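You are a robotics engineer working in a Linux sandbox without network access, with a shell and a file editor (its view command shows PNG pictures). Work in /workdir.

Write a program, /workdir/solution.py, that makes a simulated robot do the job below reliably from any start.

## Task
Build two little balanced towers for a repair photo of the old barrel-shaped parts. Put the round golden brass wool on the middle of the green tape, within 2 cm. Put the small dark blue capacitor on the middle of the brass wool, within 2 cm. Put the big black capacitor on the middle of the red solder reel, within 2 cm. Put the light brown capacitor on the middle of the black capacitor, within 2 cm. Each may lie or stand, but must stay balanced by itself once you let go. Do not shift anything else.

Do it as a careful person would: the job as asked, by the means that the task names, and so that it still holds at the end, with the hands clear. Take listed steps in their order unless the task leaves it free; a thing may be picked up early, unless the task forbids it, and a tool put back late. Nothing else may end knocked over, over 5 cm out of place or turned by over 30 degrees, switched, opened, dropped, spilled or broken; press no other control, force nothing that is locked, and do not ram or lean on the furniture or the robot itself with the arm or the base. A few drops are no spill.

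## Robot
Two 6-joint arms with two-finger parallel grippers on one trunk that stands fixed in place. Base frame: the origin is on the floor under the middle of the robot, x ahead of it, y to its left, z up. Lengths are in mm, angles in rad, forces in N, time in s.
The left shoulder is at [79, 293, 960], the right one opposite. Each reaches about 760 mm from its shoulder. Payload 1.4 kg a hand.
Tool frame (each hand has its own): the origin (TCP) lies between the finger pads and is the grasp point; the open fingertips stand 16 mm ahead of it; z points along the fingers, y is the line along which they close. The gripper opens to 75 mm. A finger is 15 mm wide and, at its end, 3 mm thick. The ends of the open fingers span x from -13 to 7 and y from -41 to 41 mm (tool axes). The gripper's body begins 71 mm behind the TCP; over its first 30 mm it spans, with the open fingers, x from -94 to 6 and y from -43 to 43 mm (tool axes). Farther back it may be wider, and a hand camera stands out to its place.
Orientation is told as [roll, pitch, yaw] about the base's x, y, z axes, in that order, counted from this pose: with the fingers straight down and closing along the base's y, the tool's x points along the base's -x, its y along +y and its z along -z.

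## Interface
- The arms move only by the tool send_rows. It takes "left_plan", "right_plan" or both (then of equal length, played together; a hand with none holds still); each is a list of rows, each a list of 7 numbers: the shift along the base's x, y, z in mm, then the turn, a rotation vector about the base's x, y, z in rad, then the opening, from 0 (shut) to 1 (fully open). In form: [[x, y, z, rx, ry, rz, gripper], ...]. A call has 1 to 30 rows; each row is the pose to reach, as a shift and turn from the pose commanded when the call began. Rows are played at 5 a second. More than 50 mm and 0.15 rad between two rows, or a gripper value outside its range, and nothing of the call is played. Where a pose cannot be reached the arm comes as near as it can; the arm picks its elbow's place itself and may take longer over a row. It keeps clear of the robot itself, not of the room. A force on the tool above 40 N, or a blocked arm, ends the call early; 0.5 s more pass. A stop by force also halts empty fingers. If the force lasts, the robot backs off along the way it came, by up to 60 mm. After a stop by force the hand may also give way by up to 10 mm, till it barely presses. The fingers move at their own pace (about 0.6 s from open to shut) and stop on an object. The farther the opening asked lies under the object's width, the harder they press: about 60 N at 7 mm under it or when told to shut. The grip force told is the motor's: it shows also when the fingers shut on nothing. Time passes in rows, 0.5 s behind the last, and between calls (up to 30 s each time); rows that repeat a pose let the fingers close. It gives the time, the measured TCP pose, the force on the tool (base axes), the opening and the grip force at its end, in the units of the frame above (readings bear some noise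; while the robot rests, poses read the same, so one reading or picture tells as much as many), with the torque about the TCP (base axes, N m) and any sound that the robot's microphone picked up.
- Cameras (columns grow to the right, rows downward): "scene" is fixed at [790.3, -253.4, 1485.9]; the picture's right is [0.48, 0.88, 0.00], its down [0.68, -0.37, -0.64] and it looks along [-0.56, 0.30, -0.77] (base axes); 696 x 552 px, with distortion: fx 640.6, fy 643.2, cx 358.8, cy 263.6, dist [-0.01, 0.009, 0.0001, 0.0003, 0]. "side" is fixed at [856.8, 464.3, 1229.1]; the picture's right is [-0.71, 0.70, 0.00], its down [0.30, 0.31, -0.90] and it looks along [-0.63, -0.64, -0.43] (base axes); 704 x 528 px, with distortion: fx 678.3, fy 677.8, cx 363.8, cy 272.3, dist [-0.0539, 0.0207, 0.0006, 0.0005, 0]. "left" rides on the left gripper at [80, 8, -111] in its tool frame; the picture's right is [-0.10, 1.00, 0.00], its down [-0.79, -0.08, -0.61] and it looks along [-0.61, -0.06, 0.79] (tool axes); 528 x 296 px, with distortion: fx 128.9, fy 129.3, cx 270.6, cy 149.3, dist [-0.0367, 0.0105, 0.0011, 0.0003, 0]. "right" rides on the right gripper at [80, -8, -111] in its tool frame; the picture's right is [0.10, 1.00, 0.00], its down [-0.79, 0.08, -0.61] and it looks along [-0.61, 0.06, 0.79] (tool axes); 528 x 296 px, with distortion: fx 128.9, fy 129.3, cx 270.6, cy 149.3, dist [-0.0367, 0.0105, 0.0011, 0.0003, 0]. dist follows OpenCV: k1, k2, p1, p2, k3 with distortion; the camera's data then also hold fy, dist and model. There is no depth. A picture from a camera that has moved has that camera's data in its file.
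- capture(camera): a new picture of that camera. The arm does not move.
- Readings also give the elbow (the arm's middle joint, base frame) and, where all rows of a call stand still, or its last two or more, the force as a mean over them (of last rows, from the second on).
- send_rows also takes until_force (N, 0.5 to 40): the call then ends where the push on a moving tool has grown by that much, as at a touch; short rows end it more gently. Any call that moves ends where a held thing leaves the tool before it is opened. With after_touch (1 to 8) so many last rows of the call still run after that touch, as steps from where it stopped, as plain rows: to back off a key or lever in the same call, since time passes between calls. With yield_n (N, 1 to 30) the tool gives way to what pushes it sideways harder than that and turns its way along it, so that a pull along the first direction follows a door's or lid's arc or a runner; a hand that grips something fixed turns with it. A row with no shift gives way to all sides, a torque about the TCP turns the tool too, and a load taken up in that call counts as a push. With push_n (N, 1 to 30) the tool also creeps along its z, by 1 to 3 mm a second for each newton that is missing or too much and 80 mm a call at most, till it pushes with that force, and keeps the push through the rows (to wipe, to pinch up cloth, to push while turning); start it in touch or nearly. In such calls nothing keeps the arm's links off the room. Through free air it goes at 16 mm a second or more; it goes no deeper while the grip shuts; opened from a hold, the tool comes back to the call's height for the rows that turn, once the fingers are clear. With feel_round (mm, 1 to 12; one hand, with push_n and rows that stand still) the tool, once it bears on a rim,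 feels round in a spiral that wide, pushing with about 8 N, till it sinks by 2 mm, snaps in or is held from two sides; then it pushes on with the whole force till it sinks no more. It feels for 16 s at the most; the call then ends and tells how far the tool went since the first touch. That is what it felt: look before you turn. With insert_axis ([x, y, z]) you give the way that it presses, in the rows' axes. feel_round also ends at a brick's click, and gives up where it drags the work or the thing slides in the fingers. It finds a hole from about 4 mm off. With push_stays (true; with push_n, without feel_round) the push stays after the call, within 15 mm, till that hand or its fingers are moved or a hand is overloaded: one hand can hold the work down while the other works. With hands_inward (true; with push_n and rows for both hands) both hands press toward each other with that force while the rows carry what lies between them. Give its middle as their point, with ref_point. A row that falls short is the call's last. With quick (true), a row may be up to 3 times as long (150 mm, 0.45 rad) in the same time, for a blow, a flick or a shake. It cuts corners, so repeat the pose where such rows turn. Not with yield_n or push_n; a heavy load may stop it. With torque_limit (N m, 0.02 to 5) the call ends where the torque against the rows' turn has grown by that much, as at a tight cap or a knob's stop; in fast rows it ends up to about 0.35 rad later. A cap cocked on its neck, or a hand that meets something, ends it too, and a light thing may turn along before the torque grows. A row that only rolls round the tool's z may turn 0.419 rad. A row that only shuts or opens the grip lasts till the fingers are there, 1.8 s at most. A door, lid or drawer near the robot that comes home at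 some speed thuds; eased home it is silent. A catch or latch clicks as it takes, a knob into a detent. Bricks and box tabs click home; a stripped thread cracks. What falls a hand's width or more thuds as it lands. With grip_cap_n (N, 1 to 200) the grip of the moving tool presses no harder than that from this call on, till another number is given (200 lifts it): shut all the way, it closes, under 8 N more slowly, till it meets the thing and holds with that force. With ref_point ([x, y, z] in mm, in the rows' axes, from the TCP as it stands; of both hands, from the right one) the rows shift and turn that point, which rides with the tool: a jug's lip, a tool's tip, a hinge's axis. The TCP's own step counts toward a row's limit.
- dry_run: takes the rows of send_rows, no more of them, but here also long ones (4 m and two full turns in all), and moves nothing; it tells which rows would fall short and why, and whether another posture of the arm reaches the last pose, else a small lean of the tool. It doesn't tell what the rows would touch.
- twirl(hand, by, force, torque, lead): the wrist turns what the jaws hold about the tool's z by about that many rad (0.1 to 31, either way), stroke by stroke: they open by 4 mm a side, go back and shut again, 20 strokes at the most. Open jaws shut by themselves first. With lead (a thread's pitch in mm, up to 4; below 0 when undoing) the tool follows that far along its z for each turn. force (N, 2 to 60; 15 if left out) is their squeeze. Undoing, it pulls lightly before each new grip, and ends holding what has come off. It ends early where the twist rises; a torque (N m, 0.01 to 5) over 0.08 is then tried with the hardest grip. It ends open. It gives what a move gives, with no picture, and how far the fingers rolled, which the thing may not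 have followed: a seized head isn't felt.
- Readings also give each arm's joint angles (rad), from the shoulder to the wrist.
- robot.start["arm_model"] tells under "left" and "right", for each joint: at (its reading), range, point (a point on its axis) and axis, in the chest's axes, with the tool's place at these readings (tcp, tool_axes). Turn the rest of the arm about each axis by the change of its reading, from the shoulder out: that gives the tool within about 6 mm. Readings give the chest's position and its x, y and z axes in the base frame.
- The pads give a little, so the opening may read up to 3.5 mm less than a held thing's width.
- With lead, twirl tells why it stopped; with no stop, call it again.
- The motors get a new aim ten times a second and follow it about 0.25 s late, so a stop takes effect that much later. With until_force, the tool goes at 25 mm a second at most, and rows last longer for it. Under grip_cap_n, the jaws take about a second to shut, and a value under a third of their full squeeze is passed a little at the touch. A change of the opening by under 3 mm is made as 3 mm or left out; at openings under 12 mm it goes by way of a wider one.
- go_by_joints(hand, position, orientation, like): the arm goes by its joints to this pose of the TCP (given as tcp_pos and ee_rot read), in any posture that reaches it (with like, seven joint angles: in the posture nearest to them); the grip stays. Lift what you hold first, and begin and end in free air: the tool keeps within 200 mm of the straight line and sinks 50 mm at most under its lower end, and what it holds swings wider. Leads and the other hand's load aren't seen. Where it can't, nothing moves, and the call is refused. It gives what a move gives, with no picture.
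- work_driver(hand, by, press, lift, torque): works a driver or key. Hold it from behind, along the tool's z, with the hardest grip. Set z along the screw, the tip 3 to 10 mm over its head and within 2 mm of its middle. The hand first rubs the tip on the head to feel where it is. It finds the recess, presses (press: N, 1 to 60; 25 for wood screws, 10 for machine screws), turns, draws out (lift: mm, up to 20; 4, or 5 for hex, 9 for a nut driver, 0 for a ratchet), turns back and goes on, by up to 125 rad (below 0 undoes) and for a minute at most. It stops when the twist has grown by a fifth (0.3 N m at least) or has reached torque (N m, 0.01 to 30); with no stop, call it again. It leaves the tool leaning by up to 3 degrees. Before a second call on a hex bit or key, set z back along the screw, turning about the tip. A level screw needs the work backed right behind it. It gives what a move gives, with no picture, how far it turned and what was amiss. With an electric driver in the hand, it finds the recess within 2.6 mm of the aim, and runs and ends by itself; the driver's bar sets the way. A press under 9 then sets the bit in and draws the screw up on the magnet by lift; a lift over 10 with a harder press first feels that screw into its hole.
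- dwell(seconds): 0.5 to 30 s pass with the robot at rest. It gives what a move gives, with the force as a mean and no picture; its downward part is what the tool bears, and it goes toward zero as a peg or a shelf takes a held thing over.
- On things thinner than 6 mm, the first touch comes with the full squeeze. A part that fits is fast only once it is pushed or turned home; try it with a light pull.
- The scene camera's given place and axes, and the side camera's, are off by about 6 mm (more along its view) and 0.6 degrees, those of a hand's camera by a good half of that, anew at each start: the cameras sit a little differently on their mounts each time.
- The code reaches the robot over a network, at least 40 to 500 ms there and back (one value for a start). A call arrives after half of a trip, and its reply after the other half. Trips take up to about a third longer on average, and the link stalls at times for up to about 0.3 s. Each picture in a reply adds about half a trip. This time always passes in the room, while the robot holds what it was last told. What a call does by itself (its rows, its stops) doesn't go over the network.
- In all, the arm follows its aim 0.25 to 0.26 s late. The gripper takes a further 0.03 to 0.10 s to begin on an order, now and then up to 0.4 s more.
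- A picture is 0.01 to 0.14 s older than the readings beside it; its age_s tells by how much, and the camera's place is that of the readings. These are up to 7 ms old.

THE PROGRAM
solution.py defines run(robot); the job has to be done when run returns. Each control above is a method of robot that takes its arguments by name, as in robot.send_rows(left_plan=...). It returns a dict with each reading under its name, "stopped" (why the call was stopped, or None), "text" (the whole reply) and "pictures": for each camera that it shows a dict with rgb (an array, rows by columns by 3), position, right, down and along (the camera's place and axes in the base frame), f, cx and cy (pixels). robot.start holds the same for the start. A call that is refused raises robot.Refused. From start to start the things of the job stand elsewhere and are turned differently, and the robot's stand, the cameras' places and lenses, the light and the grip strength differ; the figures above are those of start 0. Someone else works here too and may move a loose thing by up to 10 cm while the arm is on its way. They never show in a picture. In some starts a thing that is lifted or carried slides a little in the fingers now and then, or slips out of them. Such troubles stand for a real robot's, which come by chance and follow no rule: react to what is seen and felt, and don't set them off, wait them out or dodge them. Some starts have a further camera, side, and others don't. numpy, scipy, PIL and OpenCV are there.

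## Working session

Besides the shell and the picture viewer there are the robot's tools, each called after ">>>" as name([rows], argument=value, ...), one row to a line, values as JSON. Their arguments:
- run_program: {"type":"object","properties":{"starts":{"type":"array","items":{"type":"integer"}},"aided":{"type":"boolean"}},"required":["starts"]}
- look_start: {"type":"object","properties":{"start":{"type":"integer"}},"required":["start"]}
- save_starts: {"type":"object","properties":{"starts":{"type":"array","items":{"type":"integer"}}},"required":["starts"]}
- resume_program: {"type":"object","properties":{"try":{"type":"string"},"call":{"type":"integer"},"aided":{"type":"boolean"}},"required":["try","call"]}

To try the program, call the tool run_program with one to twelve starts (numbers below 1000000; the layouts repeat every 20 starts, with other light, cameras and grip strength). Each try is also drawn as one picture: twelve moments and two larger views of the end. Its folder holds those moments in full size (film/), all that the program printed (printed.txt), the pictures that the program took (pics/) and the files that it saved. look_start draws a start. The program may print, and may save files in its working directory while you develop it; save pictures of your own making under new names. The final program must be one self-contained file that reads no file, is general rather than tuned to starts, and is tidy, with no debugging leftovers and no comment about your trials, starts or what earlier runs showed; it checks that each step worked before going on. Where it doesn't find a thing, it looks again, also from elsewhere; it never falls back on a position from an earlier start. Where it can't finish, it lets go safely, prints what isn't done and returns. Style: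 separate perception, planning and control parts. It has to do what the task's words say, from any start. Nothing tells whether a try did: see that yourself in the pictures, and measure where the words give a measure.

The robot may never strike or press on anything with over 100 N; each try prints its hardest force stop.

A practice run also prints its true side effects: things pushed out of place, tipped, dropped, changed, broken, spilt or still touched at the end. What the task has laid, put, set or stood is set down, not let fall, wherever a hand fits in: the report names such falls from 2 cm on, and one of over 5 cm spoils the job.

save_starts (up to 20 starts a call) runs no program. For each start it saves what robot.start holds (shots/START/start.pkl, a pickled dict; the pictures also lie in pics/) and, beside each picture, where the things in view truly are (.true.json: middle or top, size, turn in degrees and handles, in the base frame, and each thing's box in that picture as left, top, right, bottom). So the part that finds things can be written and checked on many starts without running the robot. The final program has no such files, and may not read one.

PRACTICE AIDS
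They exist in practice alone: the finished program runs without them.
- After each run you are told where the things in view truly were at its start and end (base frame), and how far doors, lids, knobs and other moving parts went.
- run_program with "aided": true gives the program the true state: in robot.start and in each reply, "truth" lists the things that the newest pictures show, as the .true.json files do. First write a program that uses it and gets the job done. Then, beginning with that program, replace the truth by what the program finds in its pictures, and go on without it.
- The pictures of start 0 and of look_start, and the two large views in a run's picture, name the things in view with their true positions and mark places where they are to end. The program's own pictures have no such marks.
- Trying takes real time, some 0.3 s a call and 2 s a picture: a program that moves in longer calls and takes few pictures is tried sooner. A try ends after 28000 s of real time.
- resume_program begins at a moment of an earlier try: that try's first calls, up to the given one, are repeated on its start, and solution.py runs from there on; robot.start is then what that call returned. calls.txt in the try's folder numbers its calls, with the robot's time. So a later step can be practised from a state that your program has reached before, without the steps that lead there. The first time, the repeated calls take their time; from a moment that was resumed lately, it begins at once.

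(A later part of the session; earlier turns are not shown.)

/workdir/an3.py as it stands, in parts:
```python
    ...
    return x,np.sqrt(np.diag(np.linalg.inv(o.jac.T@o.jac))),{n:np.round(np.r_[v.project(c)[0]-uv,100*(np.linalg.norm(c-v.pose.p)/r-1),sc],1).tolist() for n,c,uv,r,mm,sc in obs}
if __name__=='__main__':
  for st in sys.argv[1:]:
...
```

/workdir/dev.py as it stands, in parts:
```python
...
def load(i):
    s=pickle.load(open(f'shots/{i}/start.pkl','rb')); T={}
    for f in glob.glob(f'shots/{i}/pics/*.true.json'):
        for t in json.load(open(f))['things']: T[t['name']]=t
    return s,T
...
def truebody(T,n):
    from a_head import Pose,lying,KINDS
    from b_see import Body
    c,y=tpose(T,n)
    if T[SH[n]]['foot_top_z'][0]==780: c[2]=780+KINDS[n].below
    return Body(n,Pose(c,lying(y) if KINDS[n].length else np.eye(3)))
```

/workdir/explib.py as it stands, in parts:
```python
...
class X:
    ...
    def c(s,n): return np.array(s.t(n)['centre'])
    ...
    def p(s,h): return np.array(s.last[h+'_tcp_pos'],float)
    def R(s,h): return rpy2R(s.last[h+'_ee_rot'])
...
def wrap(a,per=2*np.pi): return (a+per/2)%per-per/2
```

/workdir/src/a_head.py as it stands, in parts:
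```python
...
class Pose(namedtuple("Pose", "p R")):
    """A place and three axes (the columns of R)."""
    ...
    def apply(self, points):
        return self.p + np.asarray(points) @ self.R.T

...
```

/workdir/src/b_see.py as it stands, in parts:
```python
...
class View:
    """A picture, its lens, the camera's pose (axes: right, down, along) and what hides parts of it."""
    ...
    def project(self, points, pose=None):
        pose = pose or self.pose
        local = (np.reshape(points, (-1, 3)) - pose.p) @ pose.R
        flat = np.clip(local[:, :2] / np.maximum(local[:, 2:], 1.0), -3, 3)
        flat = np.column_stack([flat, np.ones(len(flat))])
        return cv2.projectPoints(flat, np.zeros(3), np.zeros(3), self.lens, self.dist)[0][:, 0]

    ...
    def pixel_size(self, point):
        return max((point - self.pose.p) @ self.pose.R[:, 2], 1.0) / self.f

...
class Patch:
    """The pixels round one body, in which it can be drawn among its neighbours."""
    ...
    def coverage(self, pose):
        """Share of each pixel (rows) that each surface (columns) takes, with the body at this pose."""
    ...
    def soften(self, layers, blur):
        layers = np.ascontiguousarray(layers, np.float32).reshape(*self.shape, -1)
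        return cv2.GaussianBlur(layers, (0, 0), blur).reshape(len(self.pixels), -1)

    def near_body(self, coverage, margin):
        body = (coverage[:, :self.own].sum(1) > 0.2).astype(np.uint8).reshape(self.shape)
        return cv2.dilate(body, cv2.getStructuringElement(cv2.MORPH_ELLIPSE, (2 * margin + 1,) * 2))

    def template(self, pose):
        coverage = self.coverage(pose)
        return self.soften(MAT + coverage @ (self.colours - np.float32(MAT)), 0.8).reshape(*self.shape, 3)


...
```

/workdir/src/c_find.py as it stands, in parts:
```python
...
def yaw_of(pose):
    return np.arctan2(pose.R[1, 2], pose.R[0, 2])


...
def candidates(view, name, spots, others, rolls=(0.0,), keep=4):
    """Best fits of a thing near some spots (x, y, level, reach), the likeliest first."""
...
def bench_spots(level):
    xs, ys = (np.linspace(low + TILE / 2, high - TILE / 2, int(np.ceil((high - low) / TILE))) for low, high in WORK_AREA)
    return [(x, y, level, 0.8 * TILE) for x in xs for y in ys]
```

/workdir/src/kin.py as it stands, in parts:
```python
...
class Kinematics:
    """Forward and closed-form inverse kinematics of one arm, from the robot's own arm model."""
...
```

View /workdir/v/m.png

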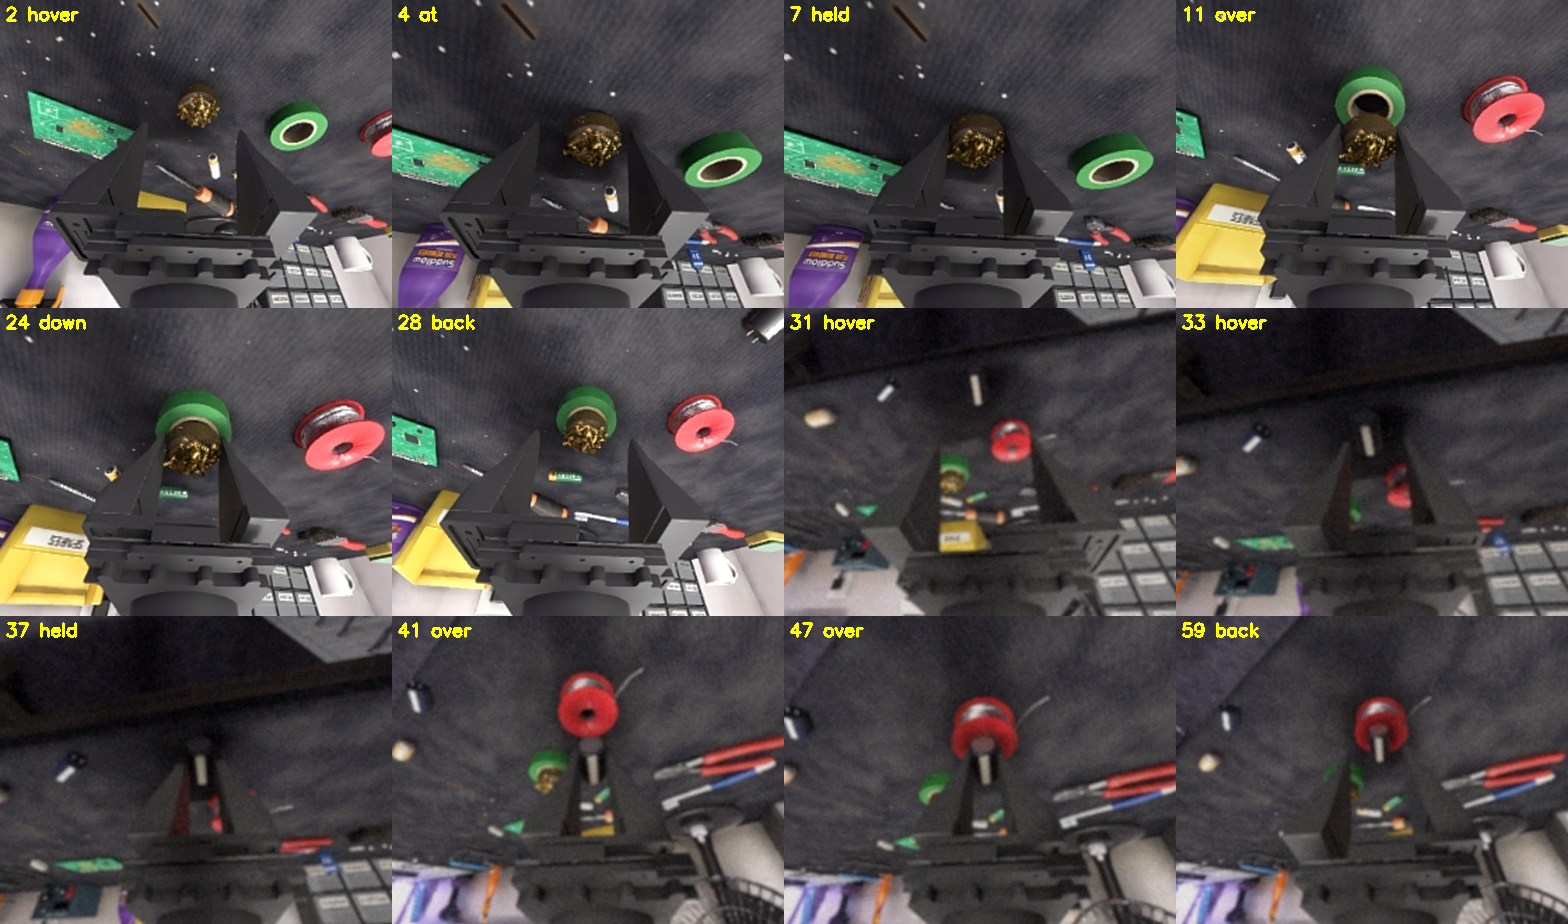

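```bash
cd /workdir; cat > t_cand.py <<'EOF'
from dev import *; from c_find import *; import time
cv2.setNumThreads(1)
cam=sys.argv[1]; R=[]
for i in range(int(sys.argv[2]),int(sys.argv[3])):
    s,T=load(i)
    if cam not in s['pictures']: continue
    v=View(cam,s['pictures'][cam]); others=[]; off=np.zeros(3)
    for n in KINDS:
        tb=truebody(T,n); c=candidates(v,n,bench_spots(780),others,keep=6)
        if n=='tape' and c and np.linalg.norm(c[0].pose.p-tb.pose.p)<50: off=c[0].pose.p-tb.pose.p
        d=[np.linalg.norm((a.pose.p-off-tb.pose.p)[:2]) for a in c]
        for a,e in zip(c,d): R.append(dict(i=i,n=n,cam=cam,pose=tuple(a.pose),score=a.score,noise=a.noise,true=e<14,others=[(o.name,tuple(o.pose)) for o in others],dy=wrap(yaw_of(a.pose)-yaw_of(tb.pose))))
        good=[a for a,e in zip(c,d) if e<14]
        if good: others.append(Body(n,good[0].pose))
        else: print(cam,i,n,'missed',np.round(d),off)
pickle.dump(R,open(f'cand_{cam}_{sys.argv[2]}.pkl','wb'))
EOF
export OMP_NUM_THREADS=1; (python3 t_cand.py scene 0 30 > o1.txt &  python3 t_cand.py scene 30 60 > o2.txt; wait); cat o1.txt o2.txt
```

```text
(no output)
```

```bash
cd /workdir; cat > t_cv.py <<'EOF'
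from dev import *; from c_find import *
R=pickle.load(open('cand_scene_0.pkl','rb'))+pickle.load(open('cand_scene_30.pkl','rb'))
V={}
def view(r):
    k=(r['i'],r['cam'])
    if k not in V: V[k]=View(r['cam'],load(r['i'])[0]['pictures'][r['cam']])
    return V[k]
def crop(r,txt=''):
    v=view(r); c=v.project(r['pose'][0])[0]; k=100/(75/v.pixel_size(r['pose'][0]))
    im=cv2.warpAffine(v.rgb,np.array([[k,0,50-k*c[0]],[0,k,50-k*c[1]]]),(100,100),flags=cv2.INTER_CUBIC).clip(0,255).astype(np.uint8)
    cv2.putText(im,txt or '%d %.2f'%(r['i'],r['score']),(2,11),0,.38,(255,255,0),1); return im
if __name__=='__main__':
    rows=[]
    for n in('wool','brown','black','blue'):
        t=sorted([r for r in R if r['n']==n and r['true']],key=lambda r:r['score']); f=sorted([r for r in R if r['n']==n and not r['true']],key=lambda r:-r['score'])
        rows.append(np.hstack([crop(r) for r in t[:8]+t[8::7][:7]])); rows.append(np.hstack([crop(r) for r in f[:30:2]]))
    cv2.imwrite('v/m.png',np.vstack(rows)[...,::-1])
EOF
python3 t_cv.py
```

```text
(no output)
```

View /workdir/v/m.png

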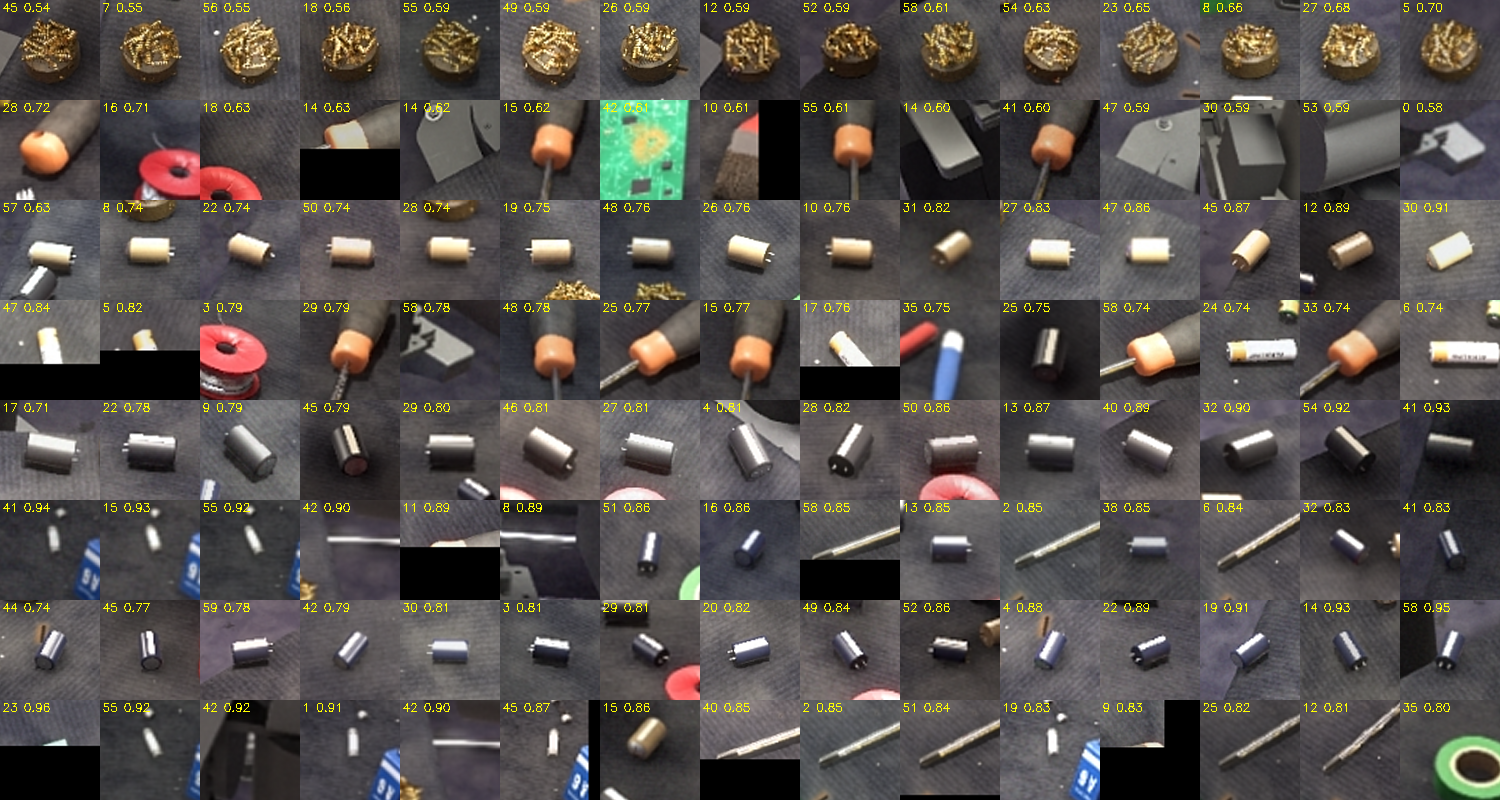

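```bash
cd /workdir; cat > t_feat.py <<'EOF'
from t_cv import *
cv2.setNumThreads(1)
def feats(v,body,others):
    px=v.pixel_size(body.pose.p); m=int(8/px)+2
    P=Patch(v,body,others,margin=m); cov=P.coverage(body.pose); img=v.rgb[P.window].reshape(-1,3)
    own=cov[:,:P.own].sum(1); oth=cv2.dilate((cov[:,P.own:].sum(1)>0).astype(np.uint8).reshape(P.shape),np.ones((5,5))).ravel()>0
    ring=(P.near_body(cov,m)>P.near_body(cov,2)).ravel()&~oth
    bg=np.median(img[ring],0); L=np.log(img+8)-np.log(bg+8)
    stripe=P.soften(cov[:,STRIPE],0.8)[:,0]; core=(P.soften(own,0.8)[:,0]>.85)&(stripe<.15)
    if core.sum()<5: return None
    w=L[core]; a=np.median(w[:,0]-w[:,1]); b=np.median(w[:,2]-w[:,1]); br=np.median(w.mean(1))
    t=P.template(body.pose).reshape(-1,3); reg=(P.near_body(cov,m).ravel()>0)&~oth
    e=t[reg]-t[reg].mean(0); f=img[reg]-img[reg].mean(0); ncc=(e*f).sum()/np.sqrt((e*e).sum()*(f*f).sum())
    dirt=np.mean(np.maximum(L[ring].max(1),0)**2)**.5
    # outline
    so=P.soften(own,1.0).reshape(P.shape); gx,gy=cv2.Sobel(so,cv2.CV_32F,1,0),cv2.Sobel(so,cv2.CV_32F,0,1); g=np.hypot(gx,gy)
    Ls=P.soften(L,0.6).reshape(*P.shape,3); ix,iy=cv2.Sobel(Ls,cv2.CV_32F,1,0)/8,cv2.Sobel(Ls,cv2.CV_32F,0,1)/8
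    on=(abs(so-.5)<.3)&~oth.reshape(P.shape); nx,ny=gx/(g+1e-6),gy/(g+1e-6)
    across=np.linalg.norm(ix*nx[...,None]+iy*ny[...,None],axis=2)[on]; along=np.linalg.norm(-ix*ny[...,None]+iy*nx[...,None],axis=2)[on]
    back=np.linalg.norm(np.dstack([ix,iy]),axis=2).ravel()[ring]
    outline=np.log(np.median(across)/np.median(back)); align=np.mean(across**2/(across**2+along**2+1e-6))
    sight=body.pose.p-v.pose.p
    r=fit(v,body,np.vstack([LEVEL_MOVES,np.append(sight,[0,0,0])]),np.array([6,6,.3,.15]),others,rounds=8)
    scale=np.linalg.norm(sight)/np.linalg.norm(r.pose.p-v.pose.p) if r else 0
    lo,hi=v.box(body); inside=min(lo.min(),(v.size-hi).min())
    reach=min(np.hypot(body.pose.p[0]-60,body.pose.p[1]-y) for y in(-300,300))
    return dict(ncc=ncc,a=a,b=b,br=br,dirt=dirt,outline=outline,align=align,scale=scale,tex=np.std(w.mean(1)),inside=inside,reach=reach)
if __name__=='__main__':
    k=int(sys.argv[1]); O=[]
    for r in R[k::2]:
        if r['n']=='tape' and not r['true']: continue
        f=feats(view(r),Body(r['n'],Pose(*r['pose'])),[Body(n,Pose(*p)) for n,p in r['others']])
        if f: O.append({**r,**f})
    pickle.dump(O,open(f'feat{k}.pkl','wb'))
EOF
export OMP_NUM_THREADS=1; (python3 t_feat.py 0 & python3 t_feat.py 1; wait)
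cat > t_fs.py <<'EOF'
from t_cv import *
F=pickle.load(open('feat0.pkl','rb'))+pickle.load(open('feat1.pkl','rb'))
K='score ncc a b br dirt outline align scale tex inside reach'.split()
if __name__=='__main__':
  for n in KINDS:
    t=np.array([[r[k] for k in K] for r in F if r['n']==n and r['true']]); f=np.array([[r[k] for k in K] for r in F if r['n']==n and not r['true']]).reshape(-1,len(K))
    print(n,len(t),len(f))
    for j,k in enumerate(K):
        lo,hi=t[:,j].min(),t[:,j].max()
        print('  %-8s'%k,np.percentile(t[:,j],[0,5,50,95,100]),'false within: %.2f'%np.mean((f[:,j]>=lo)&(f[:,j]<=hi)) if len(f) else '')
EOF
python3 t_fs.py
```

```text
tape 60 0
  score    [0.85 0.86 0.91 0.93 0.94] 
  ncc      [0.85 0.86 0.9  0.93 0.94] 
  a        [-0.51 -0.48 -0.32 -0.08 -0.04] 
  b        [-0.51 -0.5  -0.36 -0.12 -0.01] 
  br       [0.17 0.58 0.8  0.98 1.  ] 
  dirt     [0.06 0.08 0.11 0.16 0.19] 
  outline  [1.25 1.52 1.85 2.2  2.39] 
  align    [0.92 0.92 0.94 0.96 0.97] 
  scale    [0.98 0.99 1.01 1.02 1.02] 
  tex      [0.41 0.48 0.6  0.7  0.74] 
  inside   [ 54.17  65.73 108.81 214.11 248.78] 
  reach    [405.99 452.52 514.46 580.25 584.83] 
reel 60 59
  score    [0.58 0.61 0.7  0.78 0.85] false within: 0.00
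  ncc      [0.63 0.68 0.75 0.83 0.88] false within: 0.00
  a        [-0.    0.1   0.36  0.85  1.  ] false within: 0.63
  b        [-0.04 -0.04 -0.02 -0.    0.01] false within: 0.46
  br       [0.47 0.5  0.66 0.77 0.86] false within: 0.51
  dirt     [0.08 0.08 0.11 0.19 0.24] false within: 0.22
  outline  [1.43 1.62 1.97 2.25 2.41] false within: 0.00
  align    [0.9  0.91 0.95 0.97 0.97] false within: 0.00
  scale    [0.97 0.98 1.   1.02 1.04] false within: 0.25
  tex      [0.33 0.37 0.46 0.53 0.56] false within: 0.20
  inside   [ 28.37  52.88 140.7  212.72 231.79] false within: 0.66
  reach    [389.07 402.48 533.22 588.94 617.99] false within: 0.37
wool 60 300
  score    [0.54 0.55 0.65 0.72 0.74] false within: 0.26
  ncc      [0.55 0.56 0.63 0.73 0.75] false within: 0.08
  a        [0.14 0.15 0.17 0.19 0.23] false within: 0.03
  b        [-0.53 -0.49 -0.42 -0.37 -0.36] false within: 0.00
  br       [-0.2  -0.05  0.13  0.29  0.55] false within: 0.81
  dirt     [0.06 0.06 0.08 0.21 0.27] false within: 0.63
  outline  [0.7  0.83 1.15 1.5  1.55] false within: 0.05
  align    [0.73 0.75 0.78 0.84 0.86] false within: 0.03
  scale    [0.92 0.94 0.97 1.   1.03] false within: 0.32
  tex      [0.39 0.41 0.49 0.59 0.61] false within: 0.40
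  inside   [ 69.01  80.76 150.92 239.34 243.02] false within: 0.57
  reach    [292.88 325.84 435.17 498.01 526.82] false within: 0.34
brown 60 299
  score    [0.63 0.74 0.86 0.93 0.96] false within: 0.60
  ncc      [0.62 0.77 0.86 0.93 0.96] false within: 0.70
  a        [-0.04  0.    0.1   0.15  0.18] false within: 0.67
  b        [-0.37 -0.34 -0.27 -0.16 -0.07] false within: 0.40
  br       [0.41 0.58 0.73 0.93 1.03] false within: 0.80
  dirt     [0.05 0.06 0.09 0.26 0.3 ] false within: 0.54
  outline  [1.43 1.63 2.19 2.45 2.58] false within: 0.23
  align    [0.74 0.82 0.9  0.96 0.97] false within: 0.37
  scale    [0.96 0.97 1.   1.01 1.04] false within: 0.44
  tex      [0.17 0.2  0.35 0.52 0.58] false within: 0.87
  inside   [ 54.25 128.59 206.26 250.84 262.6 ] false within: 0.63
  reach    [298.69 327.29 417.07 491.31 497.31] false within: 0.15
black 60 300
  score    [0.71 0.79 0.89 0.95 0.97] false within: 0.36
  ncc      [0.71 0.77 0.87 0.94 0.96] false within: 0.25
  a        [-0.    0.    0.02  0.07  0.08] false within: 0.65
  b        [-0.09 -0.07 -0.03  0.01  0.04] false within: 0.75
  br       [-0.62 -0.51 -0.17  0.08  0.15] false within: 0.79
  dirt     [0.05 0.05 0.1  0.31 0.37] false within: 0.91
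  outline  [0.47 0.7  1.19 1.98 2.04] false within: 0.34
  align    [0.6  0.68 0.78 0.84 0.85] false within: 0.59
  scale    [0.96 0.97 1.   1.02 1.03] false within: 0.19
  tex      [0.18 0.25 0.42 0.57 0.64] false within: 0.77
  inside   [ 56.9   88.12 191.2  258.56 263.57] false within: 0.70
  reach    [306.38 319.46 420.4  551.83 571.92] false within: 0.35
blue 60 295
  score    [0.74 0.79 0.89 0.97 0.97] false within: 0.15
  ncc      [0.72 0.77 0.87 0.95 0.96] false within: 0.07
  a        [-0.06 -0.05 -0.02  0.01  0.02] false within: 0.75
  b        [0.03 0.05 0.17 0.25 0.32] false within: 0.02
  br       [-0.64 -0.49 -0.23  0.03  0.49] false within: 0.81
  dirt     [0.05 0.05 0.08 0.16 0.46] false within: 0.93
  outline  [0.51 0.59 1.28 1.99 2.21] false within: 0.38
  align    [0.63 0.68 0.76 0.85 0.86] false within: 0.37
  scale    [0.94 0.96 1.   1.03 1.04] false within: 0.43
  tex      [0.17 0.2  0.35 0.58 0.74] false within: 0.78
  inside   [ 62.79 125.19 203.92 255.34 262.95] false within: 0.62
  reach    [332.83 359.47 449.66 532.97 543.25] false within: 0.17
```

```bash
cd /workdir; cat > t_fs2.py <<'EOF'
from t_fs import *
HUE=dict(wool=(.17,-.42),brown=(.09,-.25),black=(.02,-.03),blue=(-.02,.16))
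def q(r):
    a,b=HUE[r['n']]
    return r['ncc']*np.exp(-.5*(((r['a']-a)/.15)**2+((r['b']-b)/.18)**2+((r['scale']-1)/.09)**2))*np.clip(r['outline']/.7,0,1)
rows=[]
for n in HUE:
    t=sorted([r for r in F if r['n']==n and r['true']],key=q); f=sorted([r for r in F if r['n']==n and not r['true'] and r['inside']>0 and r['reach']<680],key=lambda r:-q(r))
    print(n,np.round([q(r) for r in t[:8]],2),np.round([q(r) for r in f[:8]],2))
    rows.append(np.hstack([crop(r,'%d %.2f'%(r['i'],q(r))) for r in t[:5]+f[:10]]))
    for r in t[:2]+f[:3]: print('    ',r['true'],r['i'],r['pose'][0].round(),{k:round(float(r[k]),2) for k in K[1:]})
cv2.imwrite('v/m.png',np.vstack(rows)[...,::-1])
EOF
python3 t_fs2.py
```

```text
wool [0.3  0.43 0.44 0.46 0.46 0.48 0.48 0.5 ] [0.06 0.05 0.05 0.04 0.03 0.03 0.02 0.02]
     True 52 [319. -74. 792.] {'ncc': 0.58, 'a': 0.23, 'b': -0.52, 'br': -0.2, 'dirt': 0.11, 'outline': 1.51, 'align': 0.85, 'scale': 0.92, 'tex': 0.6, 'inside': 185.47, 'reach': 344.11}
     True 18 [ 380. -152.  792.] {'ncc': 0.55, 'a': 0.17, 'b': -0.43, 'br': 0.04, 'dirt': 0.14, 'outline': 1.0, 'align': 0.75, 'scale': 0.94, 'tex': 0.56, 'inside': 153.36, 'reach': 352.48}
     False 58 [173. 451. 792.] {'ncc': 0.53, 'a': -0.05, 'b': -0.15, 'br': 0.2, 'dirt': 0.21, 'outline': 0.76, 'align': 0.61, 'scale': 1.01, 'tex': 0.53, 'inside': 88.26, 'reach': 189.22}
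     False 6 [196. 450. 792.] {'ncc': 0.56, 'a': -0.03, 'b': -0.15, 'br': 0.33, 'dirt': 0.16, 'outline': 0.62, 'align': 0.56, 'scale': 0.94, 'tex': 0.51, 'inside': 66.26, 'reach': 202.23}
     False 0 [254. 462. 792.] {'ncc': 0.57, 'a': -0.03, 'b': -0.18, 'br': 0.33, 'dirt': 0.07, 'outline': 0.92, 'align': 0.7, 'scale': 0.89, 'tex': 0.5, 'inside': 95.86, 'reach': 253.15}
brown [0.4  0.5  0.53 0.6  0.6  0.6  0.61 0.67] [0.52 0.5  0.45 0.4  0.39 0.39 0.38 0.38]
     True 30 [473.  77. 789.] {'ncc': 0.93, 'a': -0.03, 'b': -0.07, 'br': 0.7, 'dirt': 0.06, 'outline': 2.34, 'align': 0.96, 'scale': 1.0, 'tex': 0.17, 'inside': 86.29, 'reach': 468.93}
     True 57 [442. 104. 789.] {'ncc': 0.62, 'a': 0.02, 'b': -0.17, 'br': 0.91, 'dirt': 0.23, 'outline': 1.63, 'align': 0.74, 'scale': 0.97, 'tex': 0.22, 'inside': 244.88, 'reach': 429.41}
     False 0 [251. 477. 789.] {'ncc': 0.76, 'a': -0.03, 'b': -0.18, 'br': 0.91, 'dirt': 0.25, 'outline': 1.16, 'align': 0.71, 'scale': 1.01, 'tex': 0.39, 'inside': 94.26, 'reach': 260.61}
     False 25 [394. 185. 789.] {'ncc': 0.78, 'a': -0.01, 'b': -0.14, 'br': 0.59, 'dirt': 0.18, 'outline': 0.95, 'align': 0.76, 'scale': 0.98, 'tex': 0.66, 'inside': 235.71, 'reach': 352.99}
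     False 58 [174. 467. 789.] {'ncc': 0.75, 'a': -0.04, 'b': -0.16, 'br': 1.06, 'dirt': 0.35, 'outline': 1.58, 'align': 0.75, 'scale': 1.02, 'tex': 0.43, 'inside': 90.31, 'reach': 201.97}
black [0.58 0.67 0.67 0.7  0.7  0.72 0.74 0.74] [0.69 0.59 0.57 0.57 0.53 0.5  0.49 0.49]
     True 35 [412. -76. 791.] {'ncc': 0.87, 'a': 0.0, 'b': -0.05, 'br': -0.1, 'dirt': 0.06, 'outline': 0.47, 'align': 0.67, 'scale': 1.0, 'tex': 0.38, 'inside': 209.91, 'reach': 416.99}
     True 55 [402. -80. 791.] {'ncc': 0.94, 'a': 0.0, 'b': -0.03, 'br': -0.08, 'dirt': 0.07, 'outline': 0.51, 'align': 0.73, 'scale': 0.99, 'tex': 0.39, 'inside': 152.1, 'reach': 406.29}
     False 55 [642.   4. 791.] {'ncc': 0.7, 'a': 0.03, 'b': -0.03, 'br': 0.68, 'dirt': 0.06, 'outline': 1.56, 'align': 0.65, 'scale': 1.01, 'tex': 0.58, 'inside': 125.64, 'reach': 653.16}
     False 15 [641.  28. 791.] {'ncc': 0.6, 'a': 0.03, 'b': -0.03, 'br': 0.72, 'dirt': 0.07, 'outline': 1.63, 'align': 0.76, 'scale': 0.98, 'tex': 0.61, 'inside': 117.3, 'reach': 641.51}
     False 41 [603. -20. 791.] {'ncc': 0.59, 'a': 0.04, 'b': -0.02, 'br': 0.64, 'dirt': 0.09, 'outline': 1.38, 'align': 0.68, 'scale': 1.02, 'tex': 0.68, 'inside': 103.01, 'reach': 610.36}
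blue [0.59 0.62 0.62 0.63 0.63 0.64 0.66 0.66] [0.49 0.37 0.3  0.28 0.28 0.27 0.26 0.25]
     True 29 [501. 103. 788.] {'ncc': 0.79, 'a': -0.0, 'b': 0.09, 'br': -0.26, 'dirt': 0.07, 'outline': 1.75, 'align': 0.79, 'scale': 0.94, 'tex': 0.6, 'inside': 236.63, 'reach': 482.51}
     True 11 [446. -36. 788.] {'ncc': 0.9, 'a': -0.03, 'b': 0.16, 'br': -0.2, 'dirt': 0.07, 'outline': 0.51, 'align': 0.68, 'scale': 1.03, 'tex': 0.33, 'inside': 151.55, 'reach': 467.67}
     False 37 [391. 468. 788.] {'ncc': 0.72, 'a': 0.02, 'b': 0.02, 'br': 0.09, 'dirt': 0.24, 'outline': 0.89, 'align': 0.55, 'scale': 1.02, 'tex': 0.29, 'inside': 77.0, 'reach': 370.87}
     False 8 [ 169. -347.  788.] {'ncc': 0.65, 'a': 0.02, 'b': 0.0, 'br': -0.32, 'dirt': 0.32, 'outline': 0.63, 'align': 0.62, 'scale': 1.03, 'tex': 0.32, 'inside': 204.94, 'reach': 118.57}
     False 28 [ 212. -170.  788.] {'ncc': 0.61, 'a': 0.01, 'b': 0.02, 'br': -0.16, 'dirt': 0.3, 'outline': 0.51, 'align': 0.61, 'scale': 1.03, 'tex': 0.18, 'inside': 239.85, 'reach': 200.27}
```

View /workdir/v/m.png

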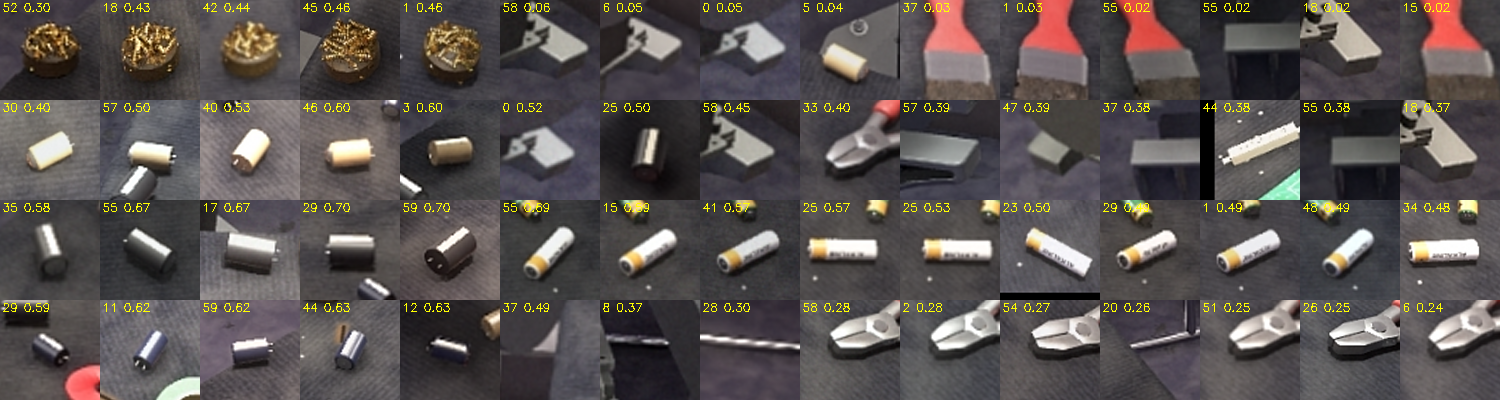

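```bash
cd /workdir
cat > g1.py <<'EOF'
from dev import *; from c_find import *; from kin import Kinematics
s,T=load(0); m=s['arm_model']['left']
for k in m: print(k,np.array(m[k]).round(2).tolist() if not isinstance(m[k],str) else m[k])
ims=[]
for i,cam in((0,'scene'),(0,'side'),(1,'scene'),(6,'scene')):
    s,T=load(i); v=View(cam,s['pictures'][cam]); im=v.rgb.astype(np.uint8).copy()
    for h in HANDS:
        K=Kinematics(s['arm_model'][h],np.array(s['chest position']))
        tool=Pose(K.tcp,K.tool); w=tool.apply(K.wrist_in_tool)
        pts=np.vstack([K.points[:4],w,K.tcp])
        cv2.polylines(im,[v.project(pts).astype(np.int32)],False,(255,255,0),1)
        for p in v.project(pts): cv2.circle(im,tuple(p.astype(int)),3,(255,0,0),-1)
        for sp in [(-25,40,-75,30),(-25,-40,-75,30),(-65,0,-85,30),(-25,0,-115,45),(45,0,-110,20),(82,0,-115,28)]:
            p=tool.apply(sp[:3]); cv2.circle(im,tuple(v.project(p)[0].astype(int)),int(sp[3]/v.pixel_size(p)),(0,255,255),1)
    for z in (890,810):
        cv2.polylines(im,[v.project([(-40,-400,z),(160,-400,z),(160,400,z),(-40,400,z)]).astype(np.int32)],True,(0,255,0),1)
    ims.append(cv2.resize(im,(696,552)))
cv2.imwrite('v/m.png',np.vstack([np.hstack(ims[:2]),np.hstack(ims[2:])])[...,::-1])
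print([ (load(i)[0]['chest position']) for i in range(0,20,4)])
EOF
python3 g1.py
```

```text
at [0.33, 0.31, 0.0, 1.52, 1.31, 1.58, 0.33]
range [[-2.58, 3.02], [-1.54, 2.06], [0.0, 0.0], [0.03, 3.05], [-1.54, 1.54], [0.03, 3.11], [-2.06, 2.06]]
point [[60.0, 300.0, -40.9], [78.9, 293.4, 0.0], [78.9, 293.4, 0.0], [154.8, 267.0, 251.5], [393.0, 184.2, 245.8], [430.4, 171.2, 171.9], [393.2, 184.4, 136.5]]
axis [[0.0, 0.0, -1.0], [0.33, 0.94, 0.0], [0.0, 0.0, 0.0], [0.33, 0.94, 0.0], [0.33, 0.94, 0.0], [0.94, -0.33, 0.0], [-0.0, -0.01, 1.0]]Traceback (most recent call last):
  File "/workdir/g1.py", line 3, in <module>
    for k in m: print(k,np.array(m[k]).round(2).tolist() if not isinstance(m[k],str) else m[k])
                        ~~~~~~~~~~~~~~~~~~~~^^^
numpy._core._exceptions._UFuncOutputCastingError: Cannot cast ufunc 'multiply' output from dtype('float64') to dtype('bool') with casting rule 'same_kind'
```

View /workdir/v/m.png

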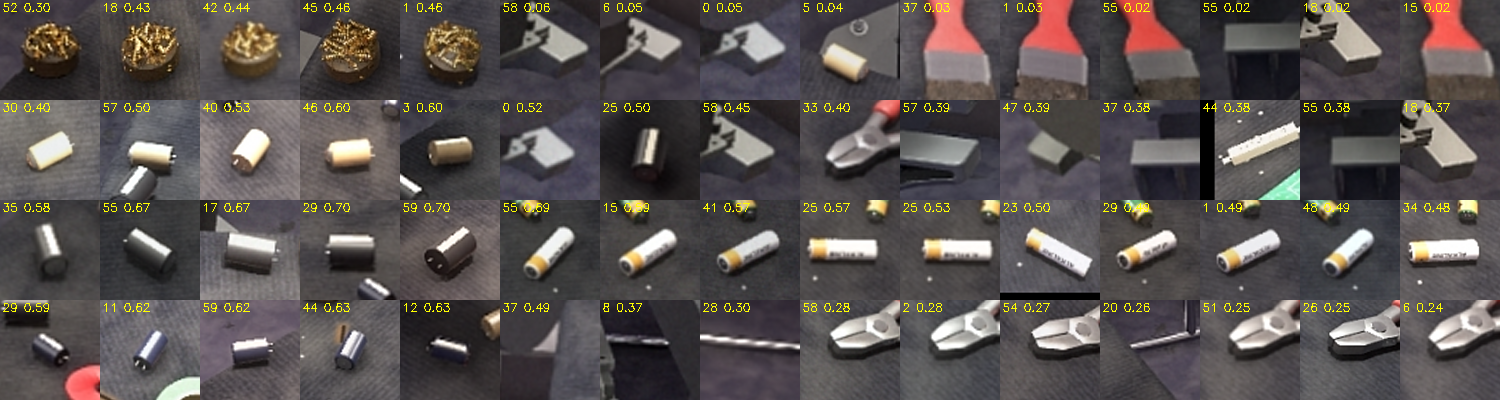

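```bash
cd /workdir; sed -i '3d' g1.py; python3 g1.py
```

```text
[[0.1, -0.2, 959.9], [0.0, 0.0, 959.9], [-0.1, 0.0, 960.1], [0.0, 0.1, 960.1], [0.2, 0.0, 960.1]]
```

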